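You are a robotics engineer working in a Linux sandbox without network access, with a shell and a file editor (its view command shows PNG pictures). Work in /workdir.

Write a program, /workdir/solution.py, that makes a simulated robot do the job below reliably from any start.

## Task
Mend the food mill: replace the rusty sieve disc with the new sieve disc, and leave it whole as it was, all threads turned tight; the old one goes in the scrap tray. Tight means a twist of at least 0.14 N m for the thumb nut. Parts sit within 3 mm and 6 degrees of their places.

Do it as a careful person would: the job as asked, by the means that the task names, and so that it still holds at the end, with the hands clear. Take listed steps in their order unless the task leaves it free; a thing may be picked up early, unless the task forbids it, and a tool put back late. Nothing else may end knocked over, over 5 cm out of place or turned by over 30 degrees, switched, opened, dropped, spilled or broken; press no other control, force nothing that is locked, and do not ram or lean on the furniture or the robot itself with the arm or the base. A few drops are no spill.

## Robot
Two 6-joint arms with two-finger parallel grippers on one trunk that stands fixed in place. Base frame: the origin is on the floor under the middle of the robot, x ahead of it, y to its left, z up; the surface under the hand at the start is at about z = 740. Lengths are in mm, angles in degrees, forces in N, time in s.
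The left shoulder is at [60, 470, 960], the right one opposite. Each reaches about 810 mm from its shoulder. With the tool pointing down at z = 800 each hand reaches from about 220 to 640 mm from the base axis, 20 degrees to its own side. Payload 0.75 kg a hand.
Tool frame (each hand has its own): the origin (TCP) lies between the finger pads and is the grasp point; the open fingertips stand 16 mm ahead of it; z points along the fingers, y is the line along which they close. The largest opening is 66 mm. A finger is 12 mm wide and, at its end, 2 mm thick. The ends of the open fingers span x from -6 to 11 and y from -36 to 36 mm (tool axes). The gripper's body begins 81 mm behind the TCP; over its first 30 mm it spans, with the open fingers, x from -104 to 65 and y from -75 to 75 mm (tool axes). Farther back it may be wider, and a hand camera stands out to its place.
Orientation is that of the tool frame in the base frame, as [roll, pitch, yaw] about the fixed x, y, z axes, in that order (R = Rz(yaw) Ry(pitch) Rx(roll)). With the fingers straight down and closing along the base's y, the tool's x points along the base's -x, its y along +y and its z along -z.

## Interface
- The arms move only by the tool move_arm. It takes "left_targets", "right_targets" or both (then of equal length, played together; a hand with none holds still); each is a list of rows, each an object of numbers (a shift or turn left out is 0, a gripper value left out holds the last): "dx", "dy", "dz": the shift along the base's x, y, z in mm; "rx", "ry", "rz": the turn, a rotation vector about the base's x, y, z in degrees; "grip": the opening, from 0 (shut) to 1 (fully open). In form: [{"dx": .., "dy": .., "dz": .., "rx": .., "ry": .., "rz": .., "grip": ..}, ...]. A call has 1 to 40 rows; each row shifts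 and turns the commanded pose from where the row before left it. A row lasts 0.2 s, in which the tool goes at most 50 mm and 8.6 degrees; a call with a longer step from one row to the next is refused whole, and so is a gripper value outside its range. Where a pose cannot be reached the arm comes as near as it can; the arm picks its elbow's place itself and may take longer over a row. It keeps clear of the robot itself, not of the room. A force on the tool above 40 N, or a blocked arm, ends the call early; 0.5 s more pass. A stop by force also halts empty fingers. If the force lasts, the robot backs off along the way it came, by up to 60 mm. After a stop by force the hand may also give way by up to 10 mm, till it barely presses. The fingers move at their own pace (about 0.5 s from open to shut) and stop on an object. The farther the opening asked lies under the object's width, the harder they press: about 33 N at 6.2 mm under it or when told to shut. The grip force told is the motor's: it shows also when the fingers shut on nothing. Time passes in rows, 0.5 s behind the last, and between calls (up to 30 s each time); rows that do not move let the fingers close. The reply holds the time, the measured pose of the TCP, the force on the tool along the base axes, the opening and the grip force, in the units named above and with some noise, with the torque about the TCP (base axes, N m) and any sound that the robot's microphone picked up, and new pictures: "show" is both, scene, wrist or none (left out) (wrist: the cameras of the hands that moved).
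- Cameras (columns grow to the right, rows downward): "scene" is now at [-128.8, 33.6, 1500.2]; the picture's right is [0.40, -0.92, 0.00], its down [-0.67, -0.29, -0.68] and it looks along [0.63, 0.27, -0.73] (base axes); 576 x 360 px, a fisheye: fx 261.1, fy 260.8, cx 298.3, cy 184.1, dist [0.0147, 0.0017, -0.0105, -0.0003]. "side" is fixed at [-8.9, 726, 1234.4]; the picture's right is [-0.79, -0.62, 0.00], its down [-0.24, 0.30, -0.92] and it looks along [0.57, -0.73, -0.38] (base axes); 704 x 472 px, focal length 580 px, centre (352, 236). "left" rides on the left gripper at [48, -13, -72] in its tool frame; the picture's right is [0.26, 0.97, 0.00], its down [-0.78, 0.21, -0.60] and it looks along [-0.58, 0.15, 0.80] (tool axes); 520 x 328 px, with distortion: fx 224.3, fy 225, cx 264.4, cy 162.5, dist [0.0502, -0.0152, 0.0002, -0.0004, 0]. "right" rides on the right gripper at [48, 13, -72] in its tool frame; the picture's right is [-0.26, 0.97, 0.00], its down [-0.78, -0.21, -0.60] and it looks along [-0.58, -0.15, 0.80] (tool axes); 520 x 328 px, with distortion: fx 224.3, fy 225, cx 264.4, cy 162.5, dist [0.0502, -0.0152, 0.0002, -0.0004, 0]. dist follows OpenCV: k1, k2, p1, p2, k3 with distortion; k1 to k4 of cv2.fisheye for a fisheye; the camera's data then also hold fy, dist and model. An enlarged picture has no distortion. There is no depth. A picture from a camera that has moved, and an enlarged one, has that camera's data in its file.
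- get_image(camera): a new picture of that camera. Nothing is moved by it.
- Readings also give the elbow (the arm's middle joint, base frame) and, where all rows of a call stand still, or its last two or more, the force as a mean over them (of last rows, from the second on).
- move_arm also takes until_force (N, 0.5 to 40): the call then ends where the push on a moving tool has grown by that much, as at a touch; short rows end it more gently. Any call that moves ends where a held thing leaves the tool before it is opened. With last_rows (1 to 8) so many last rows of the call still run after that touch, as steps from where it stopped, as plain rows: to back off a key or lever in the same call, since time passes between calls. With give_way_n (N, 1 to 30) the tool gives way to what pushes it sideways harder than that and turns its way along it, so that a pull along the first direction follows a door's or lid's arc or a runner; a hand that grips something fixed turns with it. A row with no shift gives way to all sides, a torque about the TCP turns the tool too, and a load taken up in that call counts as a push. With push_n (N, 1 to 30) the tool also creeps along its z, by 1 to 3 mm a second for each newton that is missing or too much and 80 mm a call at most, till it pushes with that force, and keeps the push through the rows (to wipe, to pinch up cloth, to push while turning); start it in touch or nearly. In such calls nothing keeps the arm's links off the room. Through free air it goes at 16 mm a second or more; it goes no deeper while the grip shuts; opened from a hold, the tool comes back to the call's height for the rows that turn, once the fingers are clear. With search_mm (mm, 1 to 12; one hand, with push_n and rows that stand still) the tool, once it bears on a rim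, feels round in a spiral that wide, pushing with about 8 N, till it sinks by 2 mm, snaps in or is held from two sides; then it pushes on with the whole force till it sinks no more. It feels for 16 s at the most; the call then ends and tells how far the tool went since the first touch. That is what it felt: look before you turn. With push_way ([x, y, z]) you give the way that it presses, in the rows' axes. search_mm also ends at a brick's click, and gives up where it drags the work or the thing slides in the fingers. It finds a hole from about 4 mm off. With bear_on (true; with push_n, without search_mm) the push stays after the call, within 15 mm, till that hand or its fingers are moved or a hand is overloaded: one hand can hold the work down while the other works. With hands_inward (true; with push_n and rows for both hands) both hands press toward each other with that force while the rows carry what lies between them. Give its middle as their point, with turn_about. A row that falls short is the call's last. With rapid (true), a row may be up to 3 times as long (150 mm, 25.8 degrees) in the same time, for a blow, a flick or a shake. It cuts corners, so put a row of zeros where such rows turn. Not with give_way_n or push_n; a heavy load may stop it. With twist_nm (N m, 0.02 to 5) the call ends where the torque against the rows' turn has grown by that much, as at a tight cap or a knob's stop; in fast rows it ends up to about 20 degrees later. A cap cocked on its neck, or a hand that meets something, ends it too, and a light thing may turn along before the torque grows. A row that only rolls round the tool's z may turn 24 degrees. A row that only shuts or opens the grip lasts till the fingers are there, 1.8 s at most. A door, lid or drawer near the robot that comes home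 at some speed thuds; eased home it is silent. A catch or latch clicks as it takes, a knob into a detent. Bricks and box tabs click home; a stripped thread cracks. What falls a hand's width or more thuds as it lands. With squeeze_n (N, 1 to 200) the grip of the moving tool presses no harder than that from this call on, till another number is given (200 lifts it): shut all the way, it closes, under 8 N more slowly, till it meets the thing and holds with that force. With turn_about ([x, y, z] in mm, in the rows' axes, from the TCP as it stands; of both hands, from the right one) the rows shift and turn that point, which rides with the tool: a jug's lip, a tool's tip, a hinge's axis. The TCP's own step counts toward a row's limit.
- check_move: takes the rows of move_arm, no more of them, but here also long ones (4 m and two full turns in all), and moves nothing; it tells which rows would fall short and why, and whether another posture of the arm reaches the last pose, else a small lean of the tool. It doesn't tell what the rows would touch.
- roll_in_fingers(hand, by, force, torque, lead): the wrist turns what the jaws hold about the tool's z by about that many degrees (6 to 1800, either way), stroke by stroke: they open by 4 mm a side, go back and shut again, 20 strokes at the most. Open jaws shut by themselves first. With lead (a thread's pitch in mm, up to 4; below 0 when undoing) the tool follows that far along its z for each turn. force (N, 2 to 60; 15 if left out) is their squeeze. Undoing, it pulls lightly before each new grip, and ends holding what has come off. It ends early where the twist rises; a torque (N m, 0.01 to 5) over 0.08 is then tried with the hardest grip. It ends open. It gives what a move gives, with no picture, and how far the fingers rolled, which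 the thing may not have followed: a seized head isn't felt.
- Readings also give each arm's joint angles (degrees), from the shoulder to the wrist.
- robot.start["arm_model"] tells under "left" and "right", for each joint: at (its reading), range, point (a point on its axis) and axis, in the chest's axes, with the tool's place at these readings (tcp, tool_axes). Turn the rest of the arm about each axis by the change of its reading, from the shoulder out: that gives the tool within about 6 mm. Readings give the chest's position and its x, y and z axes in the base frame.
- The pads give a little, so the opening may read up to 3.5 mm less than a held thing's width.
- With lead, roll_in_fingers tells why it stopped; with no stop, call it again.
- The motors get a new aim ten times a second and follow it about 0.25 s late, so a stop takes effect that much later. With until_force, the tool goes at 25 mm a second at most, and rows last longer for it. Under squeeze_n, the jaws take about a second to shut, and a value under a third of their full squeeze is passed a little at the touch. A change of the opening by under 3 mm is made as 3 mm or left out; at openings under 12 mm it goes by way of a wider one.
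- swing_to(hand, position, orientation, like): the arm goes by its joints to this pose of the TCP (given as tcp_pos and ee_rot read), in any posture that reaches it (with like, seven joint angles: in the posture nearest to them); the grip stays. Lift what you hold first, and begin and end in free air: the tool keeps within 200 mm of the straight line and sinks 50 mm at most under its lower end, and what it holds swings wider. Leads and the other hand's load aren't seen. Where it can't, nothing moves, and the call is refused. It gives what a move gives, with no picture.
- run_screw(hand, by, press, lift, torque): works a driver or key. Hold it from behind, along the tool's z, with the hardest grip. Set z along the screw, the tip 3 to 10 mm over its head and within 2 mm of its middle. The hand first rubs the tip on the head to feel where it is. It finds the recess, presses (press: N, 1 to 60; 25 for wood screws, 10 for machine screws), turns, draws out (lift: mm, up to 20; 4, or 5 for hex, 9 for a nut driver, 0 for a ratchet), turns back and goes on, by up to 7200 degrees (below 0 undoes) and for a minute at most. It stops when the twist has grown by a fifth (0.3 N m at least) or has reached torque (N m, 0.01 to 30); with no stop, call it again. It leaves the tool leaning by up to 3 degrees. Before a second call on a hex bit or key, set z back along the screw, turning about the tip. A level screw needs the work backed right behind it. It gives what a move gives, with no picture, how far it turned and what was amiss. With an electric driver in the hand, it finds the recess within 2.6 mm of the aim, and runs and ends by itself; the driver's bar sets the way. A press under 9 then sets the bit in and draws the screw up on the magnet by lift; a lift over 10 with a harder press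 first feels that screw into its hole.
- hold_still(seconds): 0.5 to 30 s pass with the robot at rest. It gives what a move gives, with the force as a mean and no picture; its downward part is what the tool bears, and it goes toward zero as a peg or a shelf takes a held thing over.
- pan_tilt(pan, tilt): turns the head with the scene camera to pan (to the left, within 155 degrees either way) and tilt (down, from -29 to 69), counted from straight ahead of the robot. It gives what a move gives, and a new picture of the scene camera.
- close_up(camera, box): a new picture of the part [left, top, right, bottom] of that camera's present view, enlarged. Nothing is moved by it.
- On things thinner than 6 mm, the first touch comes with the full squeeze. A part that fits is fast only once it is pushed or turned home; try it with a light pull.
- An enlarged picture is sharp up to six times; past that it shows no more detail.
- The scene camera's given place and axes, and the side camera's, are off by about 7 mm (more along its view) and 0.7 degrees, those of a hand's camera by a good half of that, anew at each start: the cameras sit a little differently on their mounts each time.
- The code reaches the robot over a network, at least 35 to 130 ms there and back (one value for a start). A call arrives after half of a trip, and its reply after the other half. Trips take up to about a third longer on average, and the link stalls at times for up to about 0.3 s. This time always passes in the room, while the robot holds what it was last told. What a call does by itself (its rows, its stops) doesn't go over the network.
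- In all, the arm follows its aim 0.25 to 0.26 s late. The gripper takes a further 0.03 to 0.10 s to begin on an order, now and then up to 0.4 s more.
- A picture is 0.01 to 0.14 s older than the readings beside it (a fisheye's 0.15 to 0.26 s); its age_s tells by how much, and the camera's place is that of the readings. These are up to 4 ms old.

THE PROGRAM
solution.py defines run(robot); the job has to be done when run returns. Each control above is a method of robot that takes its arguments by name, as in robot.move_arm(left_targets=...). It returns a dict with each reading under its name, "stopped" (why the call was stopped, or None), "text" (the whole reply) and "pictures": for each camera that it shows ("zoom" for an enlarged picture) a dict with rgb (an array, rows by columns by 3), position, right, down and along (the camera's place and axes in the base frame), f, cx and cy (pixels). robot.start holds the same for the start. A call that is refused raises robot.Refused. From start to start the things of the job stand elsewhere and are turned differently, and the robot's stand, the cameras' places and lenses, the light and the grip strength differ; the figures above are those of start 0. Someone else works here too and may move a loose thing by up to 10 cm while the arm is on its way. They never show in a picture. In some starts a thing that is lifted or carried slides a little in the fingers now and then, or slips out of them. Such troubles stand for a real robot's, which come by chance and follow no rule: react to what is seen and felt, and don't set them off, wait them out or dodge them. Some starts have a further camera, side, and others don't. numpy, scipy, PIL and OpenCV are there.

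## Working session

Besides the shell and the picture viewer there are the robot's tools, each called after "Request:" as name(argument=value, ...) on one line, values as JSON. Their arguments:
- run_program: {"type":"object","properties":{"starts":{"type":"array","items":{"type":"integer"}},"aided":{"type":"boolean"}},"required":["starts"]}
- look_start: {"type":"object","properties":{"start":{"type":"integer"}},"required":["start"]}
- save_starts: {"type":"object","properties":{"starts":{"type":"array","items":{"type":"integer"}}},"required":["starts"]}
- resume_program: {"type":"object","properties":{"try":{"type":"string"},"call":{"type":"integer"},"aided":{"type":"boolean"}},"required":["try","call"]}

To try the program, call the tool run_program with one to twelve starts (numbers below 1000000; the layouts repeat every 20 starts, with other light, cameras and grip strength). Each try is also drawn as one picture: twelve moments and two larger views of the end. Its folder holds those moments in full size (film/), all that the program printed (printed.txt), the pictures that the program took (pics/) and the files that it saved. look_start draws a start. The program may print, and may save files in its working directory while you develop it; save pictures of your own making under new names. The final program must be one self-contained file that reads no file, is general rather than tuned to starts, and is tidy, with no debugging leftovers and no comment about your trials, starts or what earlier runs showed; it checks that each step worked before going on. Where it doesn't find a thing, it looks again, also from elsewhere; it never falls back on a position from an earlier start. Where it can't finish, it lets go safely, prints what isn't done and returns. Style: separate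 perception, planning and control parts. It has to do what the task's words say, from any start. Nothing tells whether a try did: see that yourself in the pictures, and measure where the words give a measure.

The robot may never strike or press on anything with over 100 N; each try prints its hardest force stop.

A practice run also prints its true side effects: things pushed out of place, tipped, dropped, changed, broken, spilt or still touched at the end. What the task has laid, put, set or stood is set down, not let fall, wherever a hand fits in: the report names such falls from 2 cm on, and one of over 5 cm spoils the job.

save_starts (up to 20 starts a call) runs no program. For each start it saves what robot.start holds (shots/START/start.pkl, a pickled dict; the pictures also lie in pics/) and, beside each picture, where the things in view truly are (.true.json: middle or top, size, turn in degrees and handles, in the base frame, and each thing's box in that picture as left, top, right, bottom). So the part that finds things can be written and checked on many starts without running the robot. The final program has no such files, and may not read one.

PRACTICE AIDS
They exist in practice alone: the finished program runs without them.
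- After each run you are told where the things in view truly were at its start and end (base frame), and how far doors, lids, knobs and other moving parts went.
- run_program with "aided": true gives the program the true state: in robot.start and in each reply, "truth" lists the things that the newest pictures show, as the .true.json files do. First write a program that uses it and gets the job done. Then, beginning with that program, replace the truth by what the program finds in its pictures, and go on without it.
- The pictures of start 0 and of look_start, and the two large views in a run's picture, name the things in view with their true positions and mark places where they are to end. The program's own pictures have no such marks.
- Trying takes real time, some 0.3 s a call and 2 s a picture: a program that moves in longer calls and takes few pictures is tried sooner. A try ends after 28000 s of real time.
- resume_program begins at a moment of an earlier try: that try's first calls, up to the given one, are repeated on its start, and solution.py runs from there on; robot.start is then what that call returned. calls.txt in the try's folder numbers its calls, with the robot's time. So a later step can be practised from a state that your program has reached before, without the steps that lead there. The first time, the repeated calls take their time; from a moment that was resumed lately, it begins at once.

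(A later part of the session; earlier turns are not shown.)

Request:
run_program(starts=[56,57,58,59,42,69,63,60], aided=true)

```text
start 56: the program ran to its end; ended at 1438 s after 814 calls; force stops 0; side effects: none; picture: runs/045_start56/film.png
truly, at the start (base frame, mm): food mill bowl middle [399.0, -139.0, 821.0], turned -80.0 degrees; sieve disc middle [348.0, -442.0, 753.0], turned 75.0 degrees; mill paddle middle [405.0, -197.0, 821.0], turned -80.0 degrees; mill bridge middle [403.0, -185.0, 843.0], turned -80.0 degrees; mill crank middle [389.0, -210.0, 883.0], turned -120.0 degrees; thumb nut middle [403.0, -185.0, 894.0], turned -80.0 degrees; rusty sieve disc middle [403.0, -185.0, 786.0], turned -80.0 degrees; scrap tray top [475.0, 195.0, 744.0], turned -90.0 degrees; scrap tray middle [475.0, 195.0, 752.0], turned -90.0 degrees
truly, at the end (base frame, mm): food mill bowl middle [401.0, -140.0, 821.0], turned -81.0 degrees; sieve disc middle [405.0, -186.0, 786.0], turned 116.0 degrees; mill paddle middle [407.0, -198.0, 821.0], turned -82.0 degrees; mill bridge middle [405.0, -187.0, 843.0], turned -81.0 degrees; mill crank middle [391.0, -211.0, 883.0], turned -119.0 degrees; thumb nut middle [405.0, -186.0, 894.0], turned 1.0 degrees; rusty sieve disc middle [478.0, 193.0, 757.0], turned 122.0 degrees; scrap tray top [475.0, 195.0, 744.0], turned -90.0 degrees; scrap tray middle [475.0, 195.0, 752.0], turned -90.0 degrees
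DONE {'new disc': 1}

start 57: the program ran to its end; ended at 1559 s after 785 calls; force stops 0; side effects: none; picture: runs/045_start57/film.png
truly, at the start (base frame, mm): food mill bowl middle [348.0, -85.0, 821.0], turned -38.0 degrees; sieve disc middle [463.0, -353.0, 753.0], turned -99.0 degrees; mill paddle middle [391.0, -123.0, 821.0], turned -38.0 degrees; mill bridge middle [382.0, -116.0, 843.0], turned -38.0 degrees; mill crank middle [388.0, -144.0, 883.0], turned -77.0 degrees; thumb nut middle [382.0, -116.0, 894.0], turned -38.0 degrees; rusty sieve disc middle [382.0, -116.0, 786.0], turned -38.0 degrees; scrap tray top [475.0, 245.0, 744.0], turned -90.0 degrees; scrap tray middle [475.0, 245.0, 752.0], turned -90.0 degrees; leaflet middle [679.0, -201.0, 873.0], turned -81.0 degrees
truly, at the end (base frame, mm): food mill bowl middle [350.0, -87.0, 821.0], turned -39.0 degrees; sieve disc middle [384.0, -118.0, 786.0], turned -19.0 degrees; mill paddle middle [393.0, -125.0, 821.0], turned -40.0 degrees; mill bridge middle [385.0, -119.0, 843.0], turned -39.0 degrees; mill crank middle [391.0, -146.0, 883.0], turned -77.0 degrees; thumb nut middle [384.0, -119.0, 894.0], turned 104.0 degrees; rusty sieve disc middle [477.0, 244.0, 757.0], turned -175.0 degrees; scrap tray top [475.0, 245.0, 744.0], turned -90.0 degrees; scrap tray middle [475.0, 245.0, 752.0], turned -90.0 degrees
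DONE {'thumb nut': 1}

start 58: the program ran to its end; ended at 1536 s after 798 calls; force stops 0; side effects: none; picture: runs/045_start58/film.png
truly, at the start (base frame, mm): food mill bowl middle [385.0, -88.0, 821.0], turned -116.0 degrees; sieve disc middle [408.0, -456.0, 753.0], turned 137.0 degrees; mill paddle middle [356.0, -139.0, 821.0], turned -116.0 degrees; mill bridge middle [361.0, -128.0, 843.0], turned -116.0 degrees; mill crank middle [335.0, -140.0, 883.0], turned -156.0 degrees; thumb nut middle [361.0, -128.0, 894.0], turned -116.0 degrees; rusty sieve disc middle [361.0, -128.0, 786.0], turned -116.0 degrees; scrap tray top [475.0, 195.0, 744.0], turned -90.0 degrees; scrap tray middle [475.0, 195.0, 752.0], turned -90.0 degrees; leaflet middle [718.0, -69.0, 873.0], turned -86.0 degrees
truly, at the end (base frame, mm): food mill bowl middle [383.0, -90.0, 821.0], turned -118.0 degrees; sieve disc middle [358.0, -129.0, 786.0], turned -150.0 degrees; mill paddle middle [353.0, -139.0, 821.0], turned -116.0 degrees; mill bridge middle [359.0, -128.0, 843.0], turned -118.0 degrees; mill crank middle [332.0, -140.0, 883.0], turned -157.0 degrees; thumb nut middle [358.0, -129.0, 894.0], turned 43.0 degrees; rusty sieve disc middle [477.0, 194.0, 757.0], turned -94.0 degrees; scrap tray top [475.0, 195.0, 744.0], turned -90.0 degrees; scrap tray middle [475.0, 195.0, 752.0], turned -90.0 degrees
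DONE {'rusty disc': 1}

start 59: the program ran to its end; ended at 1381 s after 785 calls; force stops 0; side effects: none; picture: runs/045_start59/film.png
truly, at the start (base frame, mm): food mill bowl middle [438.0, -37.0, 821.0], turned -103.0 degrees; sieve disc middle [334.0, -311.0, 753.0], turned -125.0 degrees; mill paddle middle [421.0, -92.0, 821.0], turned -103.0 degrees; mill bridge middle [424.0, -81.0, 843.0], turned -103.0 degrees; mill crank middle [401.0, -98.0, 883.0], turned -143.0 degrees; thumb nut middle [424.0, -81.0, 894.0], turned -103.0 degrees; rusty sieve disc middle [424.0, -81.0, 786.0], turned -103.0 degrees; scrap tray top [475.0, 295.0, 744.0], turned -90.0 degrees; scrap tray middle [475.0, 295.0, 752.0], turned -90.0 degrees
truly, at the end (base frame, mm): food mill bowl middle [439.0, -37.0, 821.0], turned -103.0 degrees; sieve disc middle [425.0, -81.0, 786.0], turned -59.0 degrees; mill paddle middle [422.0, -93.0, 821.0], turned -104.0 degrees; mill bridge middle [425.0, -81.0, 843.0], turned -104.0 degrees; mill crank middle [402.0, -99.0, 883.0], turned -142.0 degrees; thumb nut middle [424.0, -81.0, 894.0], turned -90.0 degrees; rusty sieve disc middle [477.0, 294.0, 757.0], turned -21.0 degrees; scrap tray top [475.0, 295.0, 744.0], turned -90.0 degrees; scrap tray middle [475.0, 295.0, 752.0], turned -90.0 degrees
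DONE {'bridge': 1}

start 42: the program ran to its end; ended at 1446 s after 795 calls; force stops 0; side effects: none; picture: runs/045_start42/film.png
truly, at the start (base frame, mm): food mill bowl middle [430.0, -99.0, 821.0], turned -128.0 degrees; sieve disc middle [537.0, -382.0, 753.0], turned 34.0 degrees; mill paddle middle [391.0, -142.0, 821.0], turned -128.0 degrees; mill bridge middle [398.0, -133.0, 843.0], turned -128.0 degrees; mill crank middle [370.0, -139.0, 883.0], turned -168.0 degrees; thumb nut middle [398.0, -133.0, 894.0], turned -128.0 degrees; rusty sieve disc middle [398.0, -133.0, 786.0], turned -128.0 degrees; scrap tray top [525.0, 245.0, 744.0], turned -90.0 degrees; scrap tray middle [525.0, 245.0, 752.0], turned -90.0 degrees; leaflet middle [747.0, -78.0, 873.0], turned -88.0 degrees
truly, at the end (base frame, mm): food mill bowl middle [430.0, -99.0, 821.0], turned -128.0 degrees; sieve disc middle [399.0, -133.0, 786.0], turned 68.0 degrees; mill paddle middle [390.0, -143.0, 821.0], turned -130.0 degrees; mill bridge middle [397.0, -134.0, 843.0], turned -128.0 degrees; mill crank middle [370.0, -138.0, 883.0], turned -170.0 degrees; thumb nut middle [398.0, -133.0, 894.0], turned -106.0 degrees; rusty sieve disc middle [526.0, 245.0, 757.0], turned 101.0 degrees; scrap tray top [525.0, 245.0, 744.0], turned -90.0 degrees; scrap tray middle [525.0, 245.0, 752.0], turned -90.0 degrees
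DONE {'paddle': 1}

start 69: the program ran to its end; ended at 1749 s after 981 calls; force stops 0; side effects: none; picture: runs/045_start69/film.png
truly, at the start (base frame, mm): food mill bowl middle [413.0, 56.0, 821.0], turned -91.0 degrees; sieve disc middle [423.0, -216.0, 753.0], turned 178.0 degrees; mill paddle middle [408.0, -2.0, 821.0], turned -91.0 degrees; mill bridge middle [408.0, 9.0, 843.0], turned -91.0 degrees; mill crank middle [390.0, -12.0, 883.0], turned -131.0 degrees; thumb nut middle [408.0, 9.0, 894.0], turned -91.0 degrees; rusty sieve disc middle [408.0, 9.0, 786.0], turned -91.0 degrees; scrap tray top [425.0, 295.0, 744.0], turned -90.0 degrees; scrap tray middle [425.0, 295.0, 752.0], turned -90.0 degrees; leaflet middle [664.0, 68.0, 873.0], turned -85.0 degrees
truly, at the end (base frame, mm): food mill bowl middle [403.0, 46.0, 821.0], turned -94.0 degrees; sieve disc middle [396.0, 0.0, 786.0], turned -89.0 degrees; mill paddle middle [395.0, -11.0, 821.0], turned -95.0 degrees; mill bridge middle [395.0, 1.0, 843.0], turned -94.0 degrees; mill crank middle [375.0, -20.0, 883.0], turned -135.0 degrees; thumb nut middle [395.0, 0.0, 894.0], turned -130.0 degrees; rusty sieve disc middle [425.0, 296.0, 757.0], turned 142.0 degrees; scrap tray top [425.0, 295.0, 744.0], turned -90.0 degrees; scrap tray middle [425.0, 295.0, 752.0], turned -90.0 degrees
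DONE {}

start 63: the program ran to its end; ended at 1414 s after 775 calls; force stops 0; side effects: none; picture: runs/045_start63/film.png
truly, at the start (base frame, mm): food mill bowl middle [392.0, -95.0, 821.0], turned -116.0 degrees; sieve disc middle [369.0, -344.0, 753.0], turned -85.0 degrees; mill paddle middle [363.0, -145.0, 821.0], turned -116.0 degrees; mill bridge middle [368.0, -135.0, 843.0], turned -116.0 degrees; mill crank middle [342.0, -147.0, 883.0], turned -156.0 degrees; thumb nut middle [368.0, -135.0, 894.0], turned -116.0 degrees; rusty sieve disc middle [368.0, -135.0, 786.0], turned -116.0 degrees; scrap tray top [525.0, 195.0, 744.0], turned -90.0 degrees; scrap tray middle [525.0, 195.0, 752.0], turned -90.0 degrees
truly, at the end (base frame, mm): food mill bowl middle [392.0, -96.0, 821.0], turned -116.0 degrees; sieve disc middle [369.0, -136.0, 786.0], turned -58.0 degrees; mill paddle middle [365.0, -146.0, 821.0], turned -114.0 degrees; mill bridge middle [369.0, -135.0, 843.0], turned -116.0 degrees; mill crank middle [343.0, -148.0, 883.0], turned -153.0 degrees; thumb nut middle [369.0, -136.0, 894.0], turned -58.0 degrees; rusty sieve disc middle [526.0, 193.0, 757.0], turned -145.0 degrees; scrap tray top [525.0, 195.0, 744.0], turned -90.0 degrees; scrap tray middle [525.0, 195.0, 752.0], turned -90.0 degrees
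DONE {}

start 60: the program ran to its end; ended at 1024 s after 395 calls; force stops 0; side effects: none; picture: runs/045_start60/film.png
truly, at the start (base frame, mm): food mill bowl middle [439.0, -46.0, 821.0], turned -48.0 degrees; sieve disc middle [534.0, -342.0, 753.0], turned 177.0 degrees; mill paddle middle [475.0, -92.0, 821.0], turned -48.0 degrees; mill bridge middle [467.0, -84.0, 843.0], turned -48.0 degrees; mill crank middle [468.0, -112.0, 883.0], turned -88.0 degrees; thumb nut middle [467.0, -84.0, 894.0], turned -48.0 degrees; rusty sieve disc middle [467.0, -84.0, 786.0], turned -48.0 degrees; scrap tray top [525.0, 295.0, 744.0], turned -90.0 degrees; scrap tray middle [525.0, 295.0, 752.0], turned -90.0 degrees
truly, at the end (base frame, mm): food mill bowl middle [439.0, -46.0, 821.0], turned -48.0 degrees; sieve disc middle [534.0, -342.0, 753.0], turned 177.0 degrees; mill paddle middle [475.0, -92.0, 821.0], turned -48.0 degrees; mill bridge middle [467.0, -84.0, 843.0], turned -48.0 degrees; mill crank middle [468.0, -112.0, 883.0], turned -88.0 degrees; thumb nut middle [467.0, -84.0, 894.0], turned -48.0 degrees; rusty sieve disc middle [467.0, -84.0, 786.0], turned -48.0 degrees; scrap tray top [525.0, 295.0, 744.0], turned -90.0 degrees; scrap tray middle [525.0, 295.0, 752.0], turned -90.0 degrees
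FAILED the scrap tray is nowhere to be seen ['find the things', 'take off the thumb nut', 'take off the crank', 'take off the bridge', 'take off the paddle', 'put the rusty disc in the scrap tray', 'put on the new disc', 'put on the paddle', 'put on the bridge', 'put on the crank', 'put on the thumb nut', 'turn the thumb nut tight', 'check the mill']
```

```bash
cd /workdir/dev; python sm.py 045; head -60 ../runs/045_start60/log.txt | cut -c1-260
```

```text
045_start42 picks {'thu': 2, 'cra': 2, 'bri': 2, 'pad': 3, 'rus': 2, 'new': 1} aligns {'new': 3, 'pad': 3, 'bri': 3, 'cra': 3, 'thu': 2} nopost 0 tilt 0 
    ['406:locate:Lost:paddle'] 
    weak [] slid [] unsettled []
045_start56 picks {'thu': 2, 'cra': 2, 'bri': 2, 'pad': 2, 'rus': 2, 'new': 2} aligns {'new': 3, 'pad': 3, 'bri': 3, 'cra': 3, 'thu': 2} nopost 0 tilt 0 
    ['344:locate:Lost:new disc'] 
    weak [] slid [] unsettled []
045_start57 picks {'thu': 3, 'cra': 2, 'bri': 2, 'pad': 2, 'rus': 2, 'new': 1} aligns {'new': 3, 'pad': 3, 'bri': 3, 'cra': 3, 'thu': 2} nopost 0 tilt 0 
    ['578:locate:Lost:thumb nut'] 
    weak [] slid [] unsettled []
045_start58 picks {'thu': 2, 'cra': 2, 'bri': 2, 'pad': 2, 'rus': 3, 'new': 1} aligns {'new': 3, 'pad': 3, 'bri': 3, 'cra': 3, 'thu': 2} nopost 0 tilt 0 
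    ['289:locate:Lost:rusty disc'] 
    weak [] slid [] unsettled []
045_start59 picks {'thu': 2, 'cra': 2, 'bri': 3, 'pad': 2, 'rus': 2, 'new': 1} aligns {'new': 3, 'pad': 3, 'bri': 3, 'cra': 4, 'thu': 2} nopost 0 tilt 0 
    ['464:pick:Lost:bridge'] 
    weak [] slid [] unsettled ['464']
045_start60 picks {} aligns {} nopost 0 tilt 0 
    ['97:survey:Trouble:scrap tray is nowhere to be seen', '193:survey:Trouble:scrap tray is nowhere to be seen', '293:survey:Trouble:scrap tray is nowhere to be seen', '393:survey:Trouble:scrap tray is nowhere to be seen'] 
    weak [] slid [] unsettled []
045_start63 picks {'thu': 2, 'cra': 2, 'bri': 2, 'pad': 2, 'rus': 2, 'new': 1} aligns {'new': 3, 'pad': 3, 'bri': 3, 'cra': 3, 'thu': 2} nopost 0 tilt 0 
    [] 
    weak [] slid [] unsettled ['344']
045_start69 picks {'thu': 2, 'cra': 2, 'bri': 2, 'pad': 2, 'rus': 1, 'new': 1} aligns {'new': 4, 'pad': 3, 'bri': 4, 'cra': 3, 'thu': 2} nopost 0 tilt 0 
    [] 
    weak ['952:thumb :0.41'] slid [] unsettled ['499', '585', '708', '833']
   0  CHECKPOINT next: find the things 1s 152MB
   0  survey()
   6    sightings(food mill, [V1,V2,V3], [<0.0 0.0 0.0 y0.0 l0.0>]) -> [[<473.7 -68.5 740.0 y-48.5 l0.0>,0.44],[<473.7 -68.7 740.0 y131.6 l0.0>,0.06],[<473.6 -68.7 740.0 y-172.5 l0.0>,0.04],[<661.7 -695.8 740.0 y138.5 l0.0>,0.00],[<575.0 -648.1 740.0 y121.6 l0
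   6    sightings(leaflet, [V1,V2,V3], [<0.0 0.0 0.0 y0.0 l0.0>]) -> [[<655.9 83.4 740.0 y-94.0 l0.0>,0.31],[<752.0 210.8 740.0 y11.8 l0.0>,0.27],[<703.9 290.2 740.0 y-91.3 l0.0>,0.25],[<757.9 75.8 740.0 y87.1 l0.0>,0.21],[<801.2 220.5 740.0 y11.5 l0.0>,0.21]]
   6    sightings(scrap tray, [V1,V2,V3], [<0.0 0.0 0.0 y0.0 l0.0>]) -> [[<495.1 -341.0 740.0 y4.4 l0.0>,0.17],[<486.5 -330.7 740.0 y72.8 l0.0>,0.12],[<494.7 -297.6 740.0 y24.1 l0.0>,0.11],[<500.6 -275.3 740.0 y55.8 l0.0>,0.07],[<212.8 -616.3 740.0 y55.6 l0.0>
   6    sightings(new disc, [V1,V2,V3], [<0.0 0.0 0.0 y0.0 l0.0>]) -> [[<535.7 -324.3 740.0 y-0.0 l0.0>,0.59],[<535.7 -324.4 740.0 y-0.1 l0.0>,0.56],[<511.1 292.8 740.0 y0.0 l0.0>,0.17],[<508.4 293.0 740.0 y0.0 l0.0>,0.17],[<504.7 352.1 740.0 y-0.0 l0.0>,0.15]
   6    calibrate()
  56      calibrated 24 0.14311106113666017 [-0.   -0.49 -0.23  1.61  0.28 -1.59  0.   -0.    0.22 -0.07  0.53 -3.39  4.36 -1.04 -0.34  0.31  0.26] [-0.06 -0.25 -0.21 -1.19  2.03  0.79 -2.29  0.99 -1.02  0.16  0.28  1.58  0.1  -6.98 -0.05 -0.03 -0.04]
  56    inspect(food mill, [40,55,70])
  60        sightings(food mill, [V28,V29], [<0.0 0.0 0.0 y0.0 l0.0>], [ 438.7  -103.55  705.  ], [508.7  -33.55 775.  ]) -> [[<463.8 -78.8 740.0 y-47.8 l0.0>,0.54],[<478.8 -87.0 740.0 y-45.9 l0.0>,0.14],[<465.0 -79.4 740.0 y-47.8 l0.0>,0.11],[<464.9 -79.4 740
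  60      identify(food mill, [V28,V29]) -> [<464.0 -78.9 740.0 y-47.7 l0.0>,0.41] 
  60    = inspect [V28,V29] 
  60    fit_on_spindle(crank, [V28,V29]) -> [<464.1 -78.5 864.7 y-87.8 l3.0>,0.62] 
  60    fit_on_spindle(paddle, [V28,V29]) -> [<464.3 -78.6 776.1 y-47.8 l0.2>,0.61] 
  60    inspect(new disc, [40,55,70])
  64        sightings(new disc, [V30,V31], [<0.0 0.0 0.0 y0.0 l0.0>,<0.0 0.0 27.9 y93.8 l151.6>,<0.0 0.0 26.3 y180.0 l180.0>], [ 447.65 -412.45  651.9 ], [ 623.85 -236.25  828.1 ]) -> [[<533.5 -336.4 740.0 y-0.1 l0.0>,0.72],[<532.9 -337.1 740.0 y-0.0 l0.0>,0.7
  64      identify(new disc, [V30,V31]) -> [<533.3 -336.9 739.1 y-0.1 l0.0>,0.67] 
  64    = inspect [V30,V31] 
  64    inspect(scrap tray, [40,55,70])
  68        sightings(scrap tray, [V32,V33], [<0.0 0.0 0.0 y0.0 l0.0>], [ 460.11 -376.01  705.  ], [ 530.11 -306.01  775.  ]) -> [] 
  68      identify(scrap tray, [V32,V33]) -> [<499.5 -341.0 740.0 y4.5 l0.0>,0.09] 
  68    find(scrap tray)
  73      sightings(scrap tray, [V35,V36,V37], [<0.0 0.0 0.0 y0.0 l0.0>]) -> [[<212.5 -615.1 740.0 y55.6 l0.0>,0.04]] 
  75      sightings(scrap tray, [V38], [<0.0 0.0 0.0 y0.0 l0.0>]) -> [] 
  77      sightings(scrap tray, [V39], [<0.0 0.0 0.0 y0.0 l0.0>]) -> [[<700.7 -160.1 740.0 y88.2 l0.0>,0.11]] 
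  79      sightings(scrap tray, [V40], [<0.0 0.0 0.0 y0.0 l0.0>]) -> [] 
  81      sightings(scrap tray, [V41], [<0.0 0.0 0.0 y0.0 l0.0>]) -> [[<209.9 -614.8 740.0 y72.7 l0.0>,0.08]] 
  83      sightings(scrap tray, [V42], [<0.0 0.0 0.0 y0.0 l0.0>]) -> [] 
  85      sightings(scrap tray, [V43], [<0.0 0.0 0.0 y0.0 l0.0>]) -> [[<507.7 310.0 740.0 y65.2 l0.0>,0.13]] 
  87      sightings(scrap tray, [V44], [<0.0 0.0 0.0 y0.0 l0.0>]) -> [] 
  89      sightings(scrap tray, [V45], [<0.0 0.0 0.0 y0.0 l0.0>]) -> [[<517.8 339.6 740.0 y89.6 l0.0>,0.29]] 
  89      inspect(scrap tray)
  93          sightings(scrap tray, [V46,V47], [<0.0 0.0 0.0 y0.0 l0.0>], [482.79 304.59 705.  ], [552.79 374.59 775.  ]) -> [] 
  93        identify(scrap tray, [V46,V47]) -> [<517.3 339.6 740.0 y0.1 l0.0>,0.19] 
  95      sightings(scrap tray, [V48], [<0.0 0.0 0.0 y0.0 l0.0>]) -> [] 
  97      sightings(scrap tray, [V49], [<0.0 0.0 0.0 y0.0 l0.0>]) -> [] 
  97  !! survey Trouble [the scrap tray is nowhere to be seen]
  97  empty_hands()
  97    clear_hands()
  99  CHECKPOINT next: find the things 251s 258MB
  99  survey()
 105    sightings(food mill, [V51,V52,V53], [<0.0 0.0 0.0 y0.0 l0.0>]) -> [[<473.5 -68.6 740.0 y-48.5 l0.0>,0.52],[<608.2 -690.8 740.0 y-168.4 l0.0>,0.02],[<473.5 -68.7 740.0 y131.4 l0.0>,0.00],[<582.7 -678.1 740.0 y-2.6 l0.0>,0.00],[<658.0 -701.3 740.0 y137.1
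 105    sightings(leaflet, [V51,V52,V53], [<0.0 0.0 0.0 y0.0 l0.0>]) -> [[<653.7 83.7 740.0 y-94.1 l0.0>,0.32],[<708.8 87.2 740.0 y-110.3 l0.0>,0.28],[<704.1 290.1 740.0 y-91.3 l0.0>,0.27],[<752.0 210.8 740.0 y11.8 l0.0>,0.27],[<757.9 75.1 740.0 y87.1 l0.0>,0.
 105    sightings(scrap tray, [V51,V52,V53], [<0.0 0.0 0.0 y0.0 l0.0>]) -> [[<208.9 -616.6 740.0 y56.5 l0.0>,0.05]] 
 105    sightings(new disc, [V51,V52,V53], [<0.0 0.0 0.0 y0.0 l0.0>]) -> [[<536.8 -324.5 740.0 y-0.0 l0.0>,0.54],[<536.8 -324.6 740.0 y0.0 l0.0>,0.49],[<507.0 292.9 740.0 y0.0 l0.0>,0.13],[<516.7 293.6 740.0 y0.0 l0.0>,0.12],[<502.3 351.1 740.0 y-0.0 l0.0>,0.1
 105    calibrate()
 155      calibrated 24 0.13658942834863572 [-0.   -0.36 -0.33  1.57  0.3  -1.59  0.   -0.    0.1  -0.    0.51 -3.43  4.4  -1.25 -0.36  0.33  0.27] [-0.1  -0.28 -0.21 -1.22  2.02  0.73 -1.99  1.3  -0.05  0.17  0.36  1.66 -0.21 -6.43 -0.05 -0.02 -0.04]
 155    inspect(food mill, [40,55,70])
 159        sightings(food mill, [V78,V79], [<0.0 0.0 0.0 y0.0 l0.0>], [ 438.54 -103.57  705.  ], [508.54 -33.57 775.  ]) -> [[<464.0 -78.4 740.0 y-47.7 l0.0>,0.67],[<464.3 -79.3 740.0 y-47.7 l0.0>,0.28],[<464.0 -78.4 740.0 y-171.6 l0.0>,0.00],[<474.3 -82.1 74
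 159      identify(food mill, [V78,V79]) -> [<464.2 -78.9 740.0 y-47.8 l0.0>,0.62] 
 159    = inspect [V78,V79] 
 159    fit_on_spindle(crank, [V78,V79]) -> [<464.2 -78.2 864.8 y-87.8 l2.6>,0.63] 
 159    fit_on_spindle(paddle, [V78,V79]) -> [<464.0 -78.6 776.8 y-48.0 l0.6>,0.59] 
 159    inspect(new disc, [40,55,70])
 163        sightings(new disc, [V80,V81], [<0.0 0.0 0.0 y0.0 l0.0>,<0.0 0.0 27.9 y93.8 l151.6>,<0.0 0.0 26.3 y180.0 l180.0>], [ 448.74 -412.64  651.9 ], [ 624.94 -236.44  828.1 ]) -> [[<532.9 -336.7 740.0 y-0.0 l0.0>,0.72],[<533.5 -336.2 740.0 y-0.1 l0.0>,0.7
 163      identify(new disc, [V80,V81]) -> [<533.3 -336.6 738.9 y-0.1 l0.0>,0.70] 
 163    = inspect [V80,V81] 
 163    inspect(scrap tray, [40,55,70])
 167        sightings(scrap tray, [V82,V83], [<0.0 0.0 0.0 y0.0 l0.0>], [482.79 304.59 705.  ], [552.79 374.59 775.  ]) -> [] 
 167      identify(scrap tray, [V82,V83]) -> [<517.8 339.1 740.0 y0.4 l0.0>,0.22] 
```

```bash
cd /workdir/dev; cat sv.py; python sv.py 045_start60 "[0,1,2,3,45,46]" 0.8 2; grep -n "def leaflet_shape" -B2 -A14 ../src/b_shape.py;  grep -n "def tray_shape" -A10 ../src/b_shape.py; grep -h "sightings(leaflet" ../runs/04[015]_*/log.txt | sed 's/.*-> //' | cut -c1-90 | head -30; ls -d ../runs/04[015]_*
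```

```text
from load import *
import sys
run=sys.argv[1]; vs=views(run); sc=Scene(); by={t.name:t for t in sc.things}; ims=[]
K=float(sys.argv[3]) if len(sys.argv)>3 else 1.2
for n in eval(sys.argv[2]):
    v=[x for x in vs if x.n==n][0]; fits=getattr(v,'fits',{})
    k=K*520/max(v.rgb.shape[:2])
    im=cv2.resize((255*(v.rgb/255.)**.7).astype(np.uint8),None,fx=k,fy=k,interpolation=cv2.INTER_CUBIC); txt='V%d c%d %s'%(n,v.call,v.side)
    for i,(name,(g,at,s,steps,others)) in enumerate(fits.items()):
        p,a,t,l=seen_edges(by[name].shape,at,v,[(by[o].shape,t) for o,t in others])
        for x in (v.project(p)+.5)*k-.5: cv2.circle(im,tuple(np.round(x*16).astype(int)),14,[(0,255,0),(255,0,255),(0,255,255),(255,255,0)][i%4],-1,cv2.LINE_AA,4)
        txt+=' %s %.2f'%(name.split()[-1],s)
    cv2.putText(im,txt,(4,16),0,0.5,(0,0,0),3); cv2.putText(im,txt,(4,16),0,0.5,(255,255,0),1); ims.append(im)
sheet(ims,min(len(ims),int(sys.argv[4]) if len(sys.argv)>4 else 3))
180-
181-
182:def leaflet_shape():
183-    def stand(xs):
184-        return np.vstack([box(xs, (-96, 96), (0,)), box(xs, (58,), (265,))])
185-    return Shape(Solid(stand((-210, 210)), 10), blanks=[Solid(stand((x, x + 20)), 10) for x in range(-190, 190, 40)])
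186-
187-
188-def disc_shape():
189-    return Shape(lathe((53.1, 0), (53.1, 3.1), sides=48, step=8), lathe((10.1, 3.1), (10.1, 26.3)),
190-                 marks=[ring(5, 26.3)], lining=[hoop(radius, 3.1) for radius in range(14, 54, 4)])
191-
192-
193-def paddle_shape():
194-    blade = np.vstack([box((12.6, 51), (-2, 2), (0.5, 10.1)), box((12.6, 26.5), (-2, 2), (29.2,))])
195-    return Shape(lathe((9.1, 22.7), (9.1, 87.7)), *[Solid(blade @ turn((0, 0, a))) for a in (0, 120, 240)],
196-                 marks=[ring(5.1, 87.7)])
174:def tray_shape():
175-    def square(half, corner, *heights):
176-        return np.vstack([box((-half, half), (corner - half, half - corner), heights),
177-                          box((corner - half, half - corner), (-half, half), heights)])
178-    return Shape(Solid(np.vstack([square(73, 8, 0), square(75, 8, 25)]), 6, hollow=True),
179-                 marks=[Solid(square(71, 6, 25, 25.02), 6)])
180-
181-
182-def leaflet_shape():
183-    def stand(xs):
184-        return np.vstack([box(xs, (-96, 96), (0,)), box(xs, (58,), (265,))])
[[<734.9 -175.7 740.0 y-82.7 l0.0>,0.85],[<734.3 -172.4 740.0 y-82.9 l0.0>,0.61],[<734.6 -
[[<612.8 86.1 740.0 y-90.6 l0.0>,0.56],[<710.0 300.3 740.0 y-89.8 l0.0>,0.36],[<628.4 95.0
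[[<818.9 -186.3 740.0 y-83.3 l0.0>,0.64],[<818.5 -183.6 740.0 y96.8 l0.0>,0.55],[<716.8 -1
[[<706.1 -49.6 740.0 y-81.5 l0.0>,0.68],[<706.4 -51.9 740.0 y98.5 l0.0>,0.34],[<720.4 -137
[[<678.5 -54.7 740.0 y-89.4 l0.0>,0.64],[<711.5 297.8 740.0 y-89.0 l0.0>,0.43],[<678.4 -43
[[<743.0 -40.0 740.0 y-82.1 l0.0>,0.65],[<656.7 -55.8 740.0 y-81.9 l0.0>,0.29],[<760.1 -45
[[<759.0 -273.0 740.0 y-93.2 l0.0>,0.86],[<758.8 -272.2 740.0 y-93.5 l0.0>,0.70],[<767.8 -
[[<667.2 -170.1 740.0 y-88.8 l0.0>,0.91],[<667.6 -178.5 740.0 y-88.9 l0.0>,0.88],[<669.9 -
[[<702.8 -166.3 740.0 y-91.2 l0.0>,0.89],[<722.4 -178.2 740.0 y-91.6 l0.0>,0.51],[<664.6 -
[[<706.1 -49.6 740.0 y-81.5 l0.0>,0.68],[<706.4 -51.9 740.0 y98.5 l0.0>,0.34],[<720.4 -137
[[<720.0 -222.9 740.0 y-87.8 l0.0>,0.67],[<717.2 -166.0 740.0 y-87.6 l0.0>,0.39],[<719.9 -
[[<668.4 64.9 740.0 y-86.1 l0.0>,0.70],[<661.3 174.6 740.0 y-86.1 l0.0>,0.62],[<775.6 171.
[[<667.2 -170.1 740.0 y-88.8 l0.0>,0.91],[<667.6 -178.5 740.0 y-88.9 l0.0>,0.88],[<669.9 -
[[<657.5 -79.7 740.0 y-89.7 l0.0>,0.67],[<800.3 -201.6 740.0 y179.5 l0.0>,0.35],[<762.6 31
[[<709.3 -33.7 740.0 y-100.2 l0.0>,0.65],[<769.6 -37.1 740.0 y91.4 l0.0>,0.34],[<711.9 -19
[[<608.0 -138.7 740.0 y-94.1 l0.0>,0.65],[<653.9 -136.8 740.0 y-93.9 l0.0>,0.40],[<748.2 -
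[[<746.1 -85.6 740.0 y-87.8 l0.0>,0.87],[<809.9 314.4 740.0 y90.5 l0.0>,0.34],[<755.3 -310
[[<733.0 -159.5 740.0 y-101.5 l0.0>,0.85],[<731.6 -166.7 740.0 y-102.0 l0.0>,0.79],[<732.4
[[<676.5 -202.4 740.0 y-81.7 l0.0>,0.66],[<676.4 -201.8 740.0 y98.3 l0.0>,0.38],[<679.7 -3
[[<711.9 -66.5 740.0 y-85.1 l0.0>,0.70],[<703.6 -72.0 740.0 y94.8 l0.0>,0.34],[<751.0 -72.
[[<721.3 -156.1 740.0 y-83.8 l0.0>,0.89],[<719.9 -149.4 740.0 y-83.7 l0.0>,0.58],[<675.7 -
[[<655.9 83.4 740.0 y-94.0 l0.0>,0.31],[<752.0 210.8 740.0 y11.8 l0.0>,0.27],[<703.9 290.2
[[<653.7 83.7 740.0 y-94.1 l0.0>,0.32],[<708.8 87.2 740.0 y-110.3 l0.0>,0.28],[<704.1 290.
[[<654.5 83.6 740.0 y-94.1 l0.0>,0.32],[<708.8 87.2 740.0 y-110.3 l0.0>,0.28],[<704.1 290.
[[<655.1 83.5 740.0 y-94.1 l0.0>,0.32],[<704.3 289.8 740.0 y-91.2 l0.0>,0.28],[<752.1 210.
[[<671.6 -174.3 740.0 y-90.9 l0.0>,0.91],[<671.7 -178.2 740.0 y-90.6 l0.0>,0.83],[<670.5 -
[[<668.9 75.9 740.0 y-84.4 l0.0>,0.61],[<643.4 177.3 740.0 y-85.0 l0.0>,0.48],[<712.2 299.
../runs/040_start41
../runs/040_start44
../runs/040_start45
../runs/040_start46
../runs/040_start47
../runs/040_start50
../runs/040_start51
../runs/040_start52
../runs/041_start43
../runs/041_start46
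../runs/041_start48
../runs/041_start49
../runs/041_start52
../runs/041_start53
../runs/041_start54
../runs/041_start55
../runs/045_start42
../runs/045_start56
../runs/045_start57
../runs/045_start58
../runs/045_start59
../runs/045_start60
../runs/045_start63
../runs/045_start69
```

View /tmp/m.png

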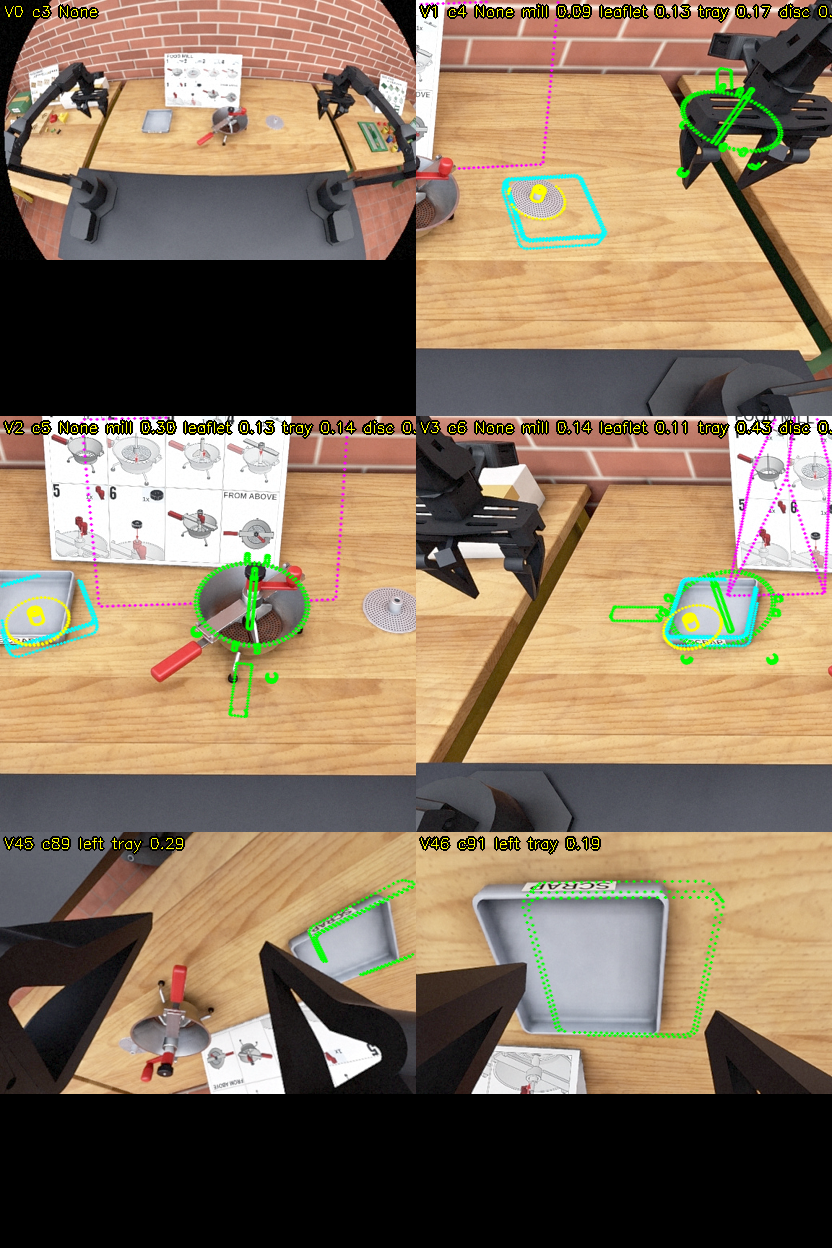

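```bash
cd /workdir; sed -n 18,198p src/d_fit.py; cat dev/load.py dev/cases.py | head -60; grep -h -A12 '"leaflet"' shots/0/pics/*scene*.true.json | tr -d ' \n' | cut -c1-300
```

```text
def slips(part, tool):
    """The steps by which a part may have slid between the pads."""
    x, y, z = tool[:3, :3].T
    return play(part, part.pose, [6 * x, y, 6 * z], [12 * y, 2 * np.cross(y, part.pose[:3, 2])], carry(tool, PAD))


def wobble(part, at, shift, angle):
    """The steps by which a fallen part may lie off a guess."""
    return play(part, at, shift * np.eye(3), angle * at[:3, :2].T, carry(at, part.middle))


def edge_tensor(view):
    """For each pixel, the products of the colour gradients: xx, xy and yy."""
    if view.tensor is None:
        levels = cv2.GaussianBlur(np.log(view.rgb.astype(np.float32) + 20), (0, 0), 0.9)
        levels -= 0.4 * levels.mean(2, keepdims=True)
        x, y = (cv2.Sobel(levels, cv2.CV_32F, *order) / 8 for order in ((1, 0), (0, 1)))
        view.tensor = np.dstack([(x * x).sum(2), (x * y).sum(2), (y * y).sum(2)])
    return view.tensor


def in_sight(view, points, others):
    """Which of these points a view shows, past some shapes at their poses and past the hands."""
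    seen = view.inside(view.project(points), 2)
    covers = [(other, place, -0.1) for other, place in others] + [(*body, 0.5) for body in view.hands]
    for other, place, margin in covers:
        back = inverse(place)
        seen[seen] = ~other.hides(carry(back, view.eye), carry(back, points[seen]), margin)
    return seen


def seen_edges(shape, at, view, others):
    """The shape's edge points that a view shows, as Shape.edges gives them, in base axes."""
    points, across, along, lengths = shape.edges(carry(inverse(at), view.eye))
    points, across, along = carry(at, points), across @ at[:3, :3].T, along @ at[:3, :3].T
    seen = in_sight(view, points, others) & (lengths > 0.1)
    return points[seen], across[seen], along[seen], lengths[seen]


def edge_peaks(view, points, across, along, reach, count):
    """The strongest edges of a picture that run like the model's: their offsets in mm, and strengths."""
    pixels = view.project(points)
    stride, tangent = (10 * (view.project(points + 0.1 * way) - pixels) for way in (across, along))
    tangent = unit(tangent)
    step = 0.7 / np.median(np.linalg.norm(stride, axis=1))
    offsets = np.arange(-int(reach / step) - 3, int(reach / step) + 4) * step
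    lines = pixels[:, None] + offsets[:, None] * stride[:, None]
    xx, xy, yy = sum(sample(edge_tensor(view), lines + k * tangent[:, None])
                     for k in (-1.5, 0, 1.5)).transpose(2, 0, 1) / 3
    tx, ty = tangent[:, :1], tangent[:, 1:]
    askew = np.maximum(xx * tx * tx + 2 * xy * tx * ty + yy * ty * ty, 0)
    level = np.sqrt(np.maximum(xx + yy - askew, 0))
    before, here, after = level[:, :-2], level[:, 1:-1], level[:, 2:]
    clear = np.maximum(level - 1.3 * np.sqrt(askew), 0)[:, 1:-1] * ((here > before) & (here >= after))
    best = np.argsort(-clear, 1)[:, :count]
    places = offsets[1:-1] + step * 0.5 * (after - before) / np.maximum(2 * here - before - after, 1e-9)
    places, clear = (np.take_along_axis(values, best, 1) for values in (places, clear))
    places, clear = (np.pad(values, ((0, 0), (0, count - best.shape[1]))) for values in (places, clear))
    return np.where(clear > 0, places, 0), clear / (clear + 0.025)


class Match:
    """A shape's edges at one pose, with the pictures' edges near each."""

    def __init__(self, shape, at, views, steps, others, reach=None):
        slopes, blur, weights, offsets, strengths = ([] for _ in range(5))
        for view in views:
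            points, across, along, lengths = seen_edges(shape, at, view, others)
            if len(points) < 5:
                continue
            slopes.append(np.c_[across, np.radians(np.cross(points - at[:3, 3], across))] @ steps.T)
            far = reach or np.percentile(np.linalg.norm(slopes[-1], axis=1), 90) + 1
            blur.append(np.hypot(0.35, 0.6 / view.scale(points)))
            weights.append(lengths / blur[-1] ** 2)
            found = edge_peaks(view, points, across, along, far, 4 if reach else 12)
            offsets.append(found[0])
            strengths.append(found[1])
        self.empty = not slopes
        if slopes:
            self.slopes, self.blur, self.weights, self.offsets, self.strengths = (
                np.concatenate(values) for values in (slopes, blur, weights, offsets, strengths))
            self.weights *= 24 / (self.weights @ self.blur ** 2)

    def nearness(self, moves, blur):
        """How well each peak lies on its model edge after these moves, and the gaps."""
        gaps = self.offsets - moves[..., None]
        return self.strengths * np.exp(-0.5 * (gaps / blur[:, None]) ** 2), gaps

    def support(self, amounts):
        """The share of the edges that the pictures confirm."""
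        return self.nearness(amounts @ self.slopes.T, self.blur)[0].max(-1) @ self.weights / self.weights.sum()

    def improve(self, amounts, blur, taken=0.0):
        """One step toward the peaks, for rows of amounts of the free steps beyond those taken."""
        nearness, gaps = self.nearness(amounts @ self.slopes.T, np.hypot(self.blur, blur))
        nearness *= self.strengths
        gaps = (nearness ** 2 * gaps).sum(-1) / ((nearness ** 2).sum(-1) + 1e-12)
        weighed = (nearness.max(-1) * self.weights)[..., None] * self.slopes
        normal = weighed.transpose(0, 2, 1) @ self.slopes + 2 * np.eye(self.slopes.shape[1])
        pull = (weighed * gaps[..., None]).sum(1) - 2 * (amounts + taken)
        return amounts + np.linalg.solve(normal, pull[..., None])[..., 0]

    def guesses(self, count):
        """The most promising amounts of the free steps, from a search over all their range."""
        sizes = np.sqrt(self.weights @ self.slopes ** 2 / self.weights.sum())
        blur = 0.4
        while np.prod(2 * np.round(sizes / blur / 1.5) + 1) > 12000:
            blur *= 1.15
        ranges = [np.linspace(-1, 1, 2 * n + 1) * min(n, 1) for n in np.round(sizes / blur / 1.5).astype(int)]
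        grid = np.stack(np.meshgrid(*ranges), -1).reshape(-1, len(sizes))
        half = int(np.abs(self.offsets).max() / blur * 2) + 4
        table = self.nearness(np.arange(-half, half + 1)[:, None] * blur / 2, np.hypot(self.blur, blur))[0].max(-1)
        table = (table - table.mean(0)).astype(np.float32)
        columns = np.arange(len(self.weights))
        scores = np.concatenate([
            table[np.clip(np.rint(part @ self.slopes.T * (2 / blur)).astype(int) + half, 0, 2 * half), columns]
            @ self.weights for part in np.array_split(grid, len(grid) // 500 + 1)])
        found = grid[np.argsort(-scores)[:40]]
        for share in (1, 1, 0.5, 0.5, 0, 0, 0):
            found = self.improve(found, share * blur)
        chosen = []
        for amounts in found[np.argsort(-self.support(found))]:
            if all(np.linalg.norm((amounts - other) * sizes) > 1.0 for other in chosen):
                chosen.append(amounts)
        return chosen[:count]


def fit(shape, guess, views, steps, others=(), tries=2):
    """The pose near a guess at which a shape fits the pictures best, and its support."""
    match = Match(shape, guess, views, steps, others)
    best = guess, 0.0
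    for taken in [] if match.empty else match.guesses(tries):
        at, support = displaced(guess, taken @ steps), 0.0
        for blur in (0.5, 0.0):
            near = Match(shape, at, views, steps, others, reach=2.5)
            if near.empty:
                break
            amounts = np.zeros((1, len(steps)))
            for _ in range(6):
                amounts = near.improve(amounts, blur, taken)
            taken = taken + amounts[0]
            at, support = displaced(at, amounts[0] @ steps), near.support(amounts)[0]
        if support > best[1]:
            best = at, support
    return best


def scan(thing, view, rests, spots, spacing, count):
    """The poses, of all rests at all spots, at which a thing's outline best frames its colour."""
    blur = 0.4 * spacing * view.scale(spots.mean(0))
    tinted, filled = (cv2.GaussianBlur(colour_mask(view, colour).astype(np.float32), (0, 0), blur)
                      for colour in (thing.colour, "any"))
    mask = (tinted + filled) / 2
    tiles = np.unique(spots[:, :2] // 160, axis=0, return_inverse=True)[1].ravel()
    found = []
    for tile in (spots[tiles == index] for index in range(tiles.max() + 1)):
        middle = tile.mean(0)
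        for rest in rests:
            core = carry(rest, (0, 0, 0.45 * thing.height)) + tile[None]
            likely = tile[sample(tinted, view.project(core))[0] > 0.15]
            if not len(likely):
                continue
            at = shifted(rest, middle)
            eye = carry(inverse(at), view.eye)
            points, across, _, lengths = thing.shape.edges(eye)
            outer = ~thing.shape.hides(eye, eye + 2 * (points + 0.7 * spacing * across - eye))
            sums = np.cumsum(lengths * outer)
            picks = np.searchsorted(sums, (np.arange(48) + 0.5) / 48 * sums[-1])
            inside, outside = (
                sample(mask, view.project(carry(at, points[picks] + way * spacing * across[picks])
                                          + (likely - middle)[:, None])).mean(1) for way in (-0.7, 0.7))
            found.append(((inside - outside).max(), shifted(rest, likely[(inside - outside).argmax()])))
    found.sort(key=lambda entry: -entry[0])
    chosen = []
    for score, at in found:
        if score > max(0.15, 0.5 * found[0][0]) and len(chosen) < count and not any(
                alike(thing, at, other, 3 * spacing, 20) for other in chosen):
            chosen.append(at)
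    return chosen

import pickle,glob,time
for f in sorted(glob.glob('/workdir/src/*.py')): exec(open(f).read())
from PIL import Image
np.set_printoptions(precision=2,suppress=True,linewidth=200)
def mkview(d):
    if 'png' in d: d=dict(d,rgb=cv2.imdecode(d['png'],1))
    v=View.__new__(View); v.__dict__.update(d); v.hands=hand_at(d['hand'],d['opening'])[:2] if d.get('hand') is not None else [((FINGERS[-1],FINGERS[1],PALM)[i%3 if i<2 else (i-2)%3],t) for i,t in enumerate(d.get('hand_poses',[]))]; v.tensor=None; return v
def start(s): return pickle.load(open(f'/workdir/shots/{s%20}/start.pkl','rb'))
def sheet(ims,cols,name='/tmp/m.png'):
    h=max(i.shape[0] for i in ims); w=max(i.shape[1] for i in ims)
    ims=[cv2.copyMakeBorder(i,0,h-i.shape[0],0,w-i.shape[1],0) for i in ims]
    while len(ims)%cols: ims.append(ims[0]*0)
    Image.fromarray(np.vstack([np.hstack(ims[i:i+cols]) for i in range(0,len(ims),cols)])).save(name)
def views(run): return [mkview(d) for d in pickle.load(open(f'/workdir/runs/{run}/views.pkl','rb'))]
def onplane(v,px,z):
    r=v.pose[:3,:3]@np.r_[(np.array(px)-v.centre)/v.focal,1]; return v.eye+r*(z-v.eye[2])/r[2]
def rectify(v,frame,us,vs_,k=3,grid=10,gain=1.0):
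    """frame: pose; picture of its x-y plane"""
    U,V=np.meshgrid(np.arange(us[0],us[1],1/k),np.arange(vs_[0],vs_[1],1/k))
    im=sample(v.rgb,v.project(carry(frame,np.stack([U,V,0*U],-1))))
    im=(255*(im/255.)**gain).astype(np.uint8); ov=im.copy()
    for u in range(int(np.ceil(us[0]/grid))*grid,us[1],grid):
        x=int(round((u-us[0])*k)); cv2.line(ov,(x,0),(x,9999),(0,255,255) if u%(5*grid) else (255,255,0),1)
        if u%(2*grid)==0: cv2.putText(im,str(u),(x-8,10),0,0.35,(255,255,0),1); cv2.putText(ov,str(u),(x-8,10),0,0.35,(255,255,0),1)
    for u in range(int(np.ceil(vs_[0]/grid))*grid,vs_[1],grid):
        y=int(round((u-vs_[0])*k)); cv2.line(ov,(0,y),(9999,y),(0,255,255) if u%(5*grid) else (255,255,0),1)
        if u%(2*grid)==0: cv2.putText(im,str(u),(0,y+3),0,0.35,(255,255,0),1); cv2.putText(ov,str(u),(0,y+3),0,0.35,(255,255,0),1)
    return cv2.addWeighted(im,.75,ov,.25,0)
XZ=pose((0,0,0),np.array([[1,0,0],[0,0,1],[0,-1,0.]]).T); YZ=pose((0,0,0),np.array([[0,1,0],[0,0,1],[1,0,0.]]).T)

def overlay(v,items,k=1,gain=.7,text=None):
    im=cv2.resize((255*(v.rgb/255.)**gain).astype(np.uint8),None,fx=k,fy=k,interpolation=cv2.INTER_CUBIC)
    for i,(sh,at) in enumerate(items):
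        p,a,t,l=seen_edges(sh,at,v,[o for j,o in enumerate(items) if j!=i])
        for x in (v.project(p)+.5)*k-.5: cv2.circle(im,tuple(np.round(x*16).astype(int)),14,[(0,255,0),(255,0,255),(0,255,255),(255,255,0)][i%4],-1,cv2.LINE_AA,4)
    if text: cv2.putText(im,text,(4,16),0,0.5,(255,255,0),2)
    return im
from load import *
import re,os
TN={'thumb nut':'nut','crank':'crank','bridge':'bridge','paddle':'paddle','rusty disc':'rusty','new disc':'disc','food mill':'bowl'}
def scene_at(run,call):
    S=pickle.load(open(f'/workdir/runs/{run}/states.pkl','rb')); k=max(c for c in S if c<=call); sc=Scene(); by={t.name:t for t in sc.things}
    for n,d in S[k]['things'].items(): by[n].__dict__.update(d)
    return sc,by
def groups(run,kind):
    """(thing name, first call, last call, truth text) for each inspect/peer/on_spindle inside a recover"""
    L=open(f'/workdir/runs/{run}/log.txt').read().split('\n'); out=[]; cur=[]; op=None
    for l in L:
        m=re.match(r' *(\d+) +(%s)\((.*?)[,)]'%kind,l)
        if m: op=(m[2],m[3],int(m[1]))
        m=re.match(r' *(\d+) +(= (%s)|.*FOUND|sightings|find|inspect|peer|on_spindle|uncover)'%kind,l)
        if m and op and int(m[1])>op[2]: cur.append((op[1],op[2],int(m[1]))); op=None
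        m=re.match(r' *(\d+) +FOUND (.*?) (<|None).*T:(.*)',l)
        if m:
            t=re.search(TN[m[2]]+r' \[(.*?)\] y(\S+) t(\d+)',m[4]) if m[2] in TN else None
            out+=[(*c,m[2],None if not t else (np.array(eval(t[1])),float(t[2]),float(t[3]))) for c in cur]; cur=[]
        if 'CHECKPOINT' in l: cur=[]
    return out
def mid(t,at): return carry(at,(t.shape.corners.min(0)+t.shape.corners.max(0))/2)
def b(at): return 'None' if at is None else '<%.0f %.0f %.0f y%.0f l%.0f>'%(*at[:3,3],yaw_of(at),lean_of(at))
```

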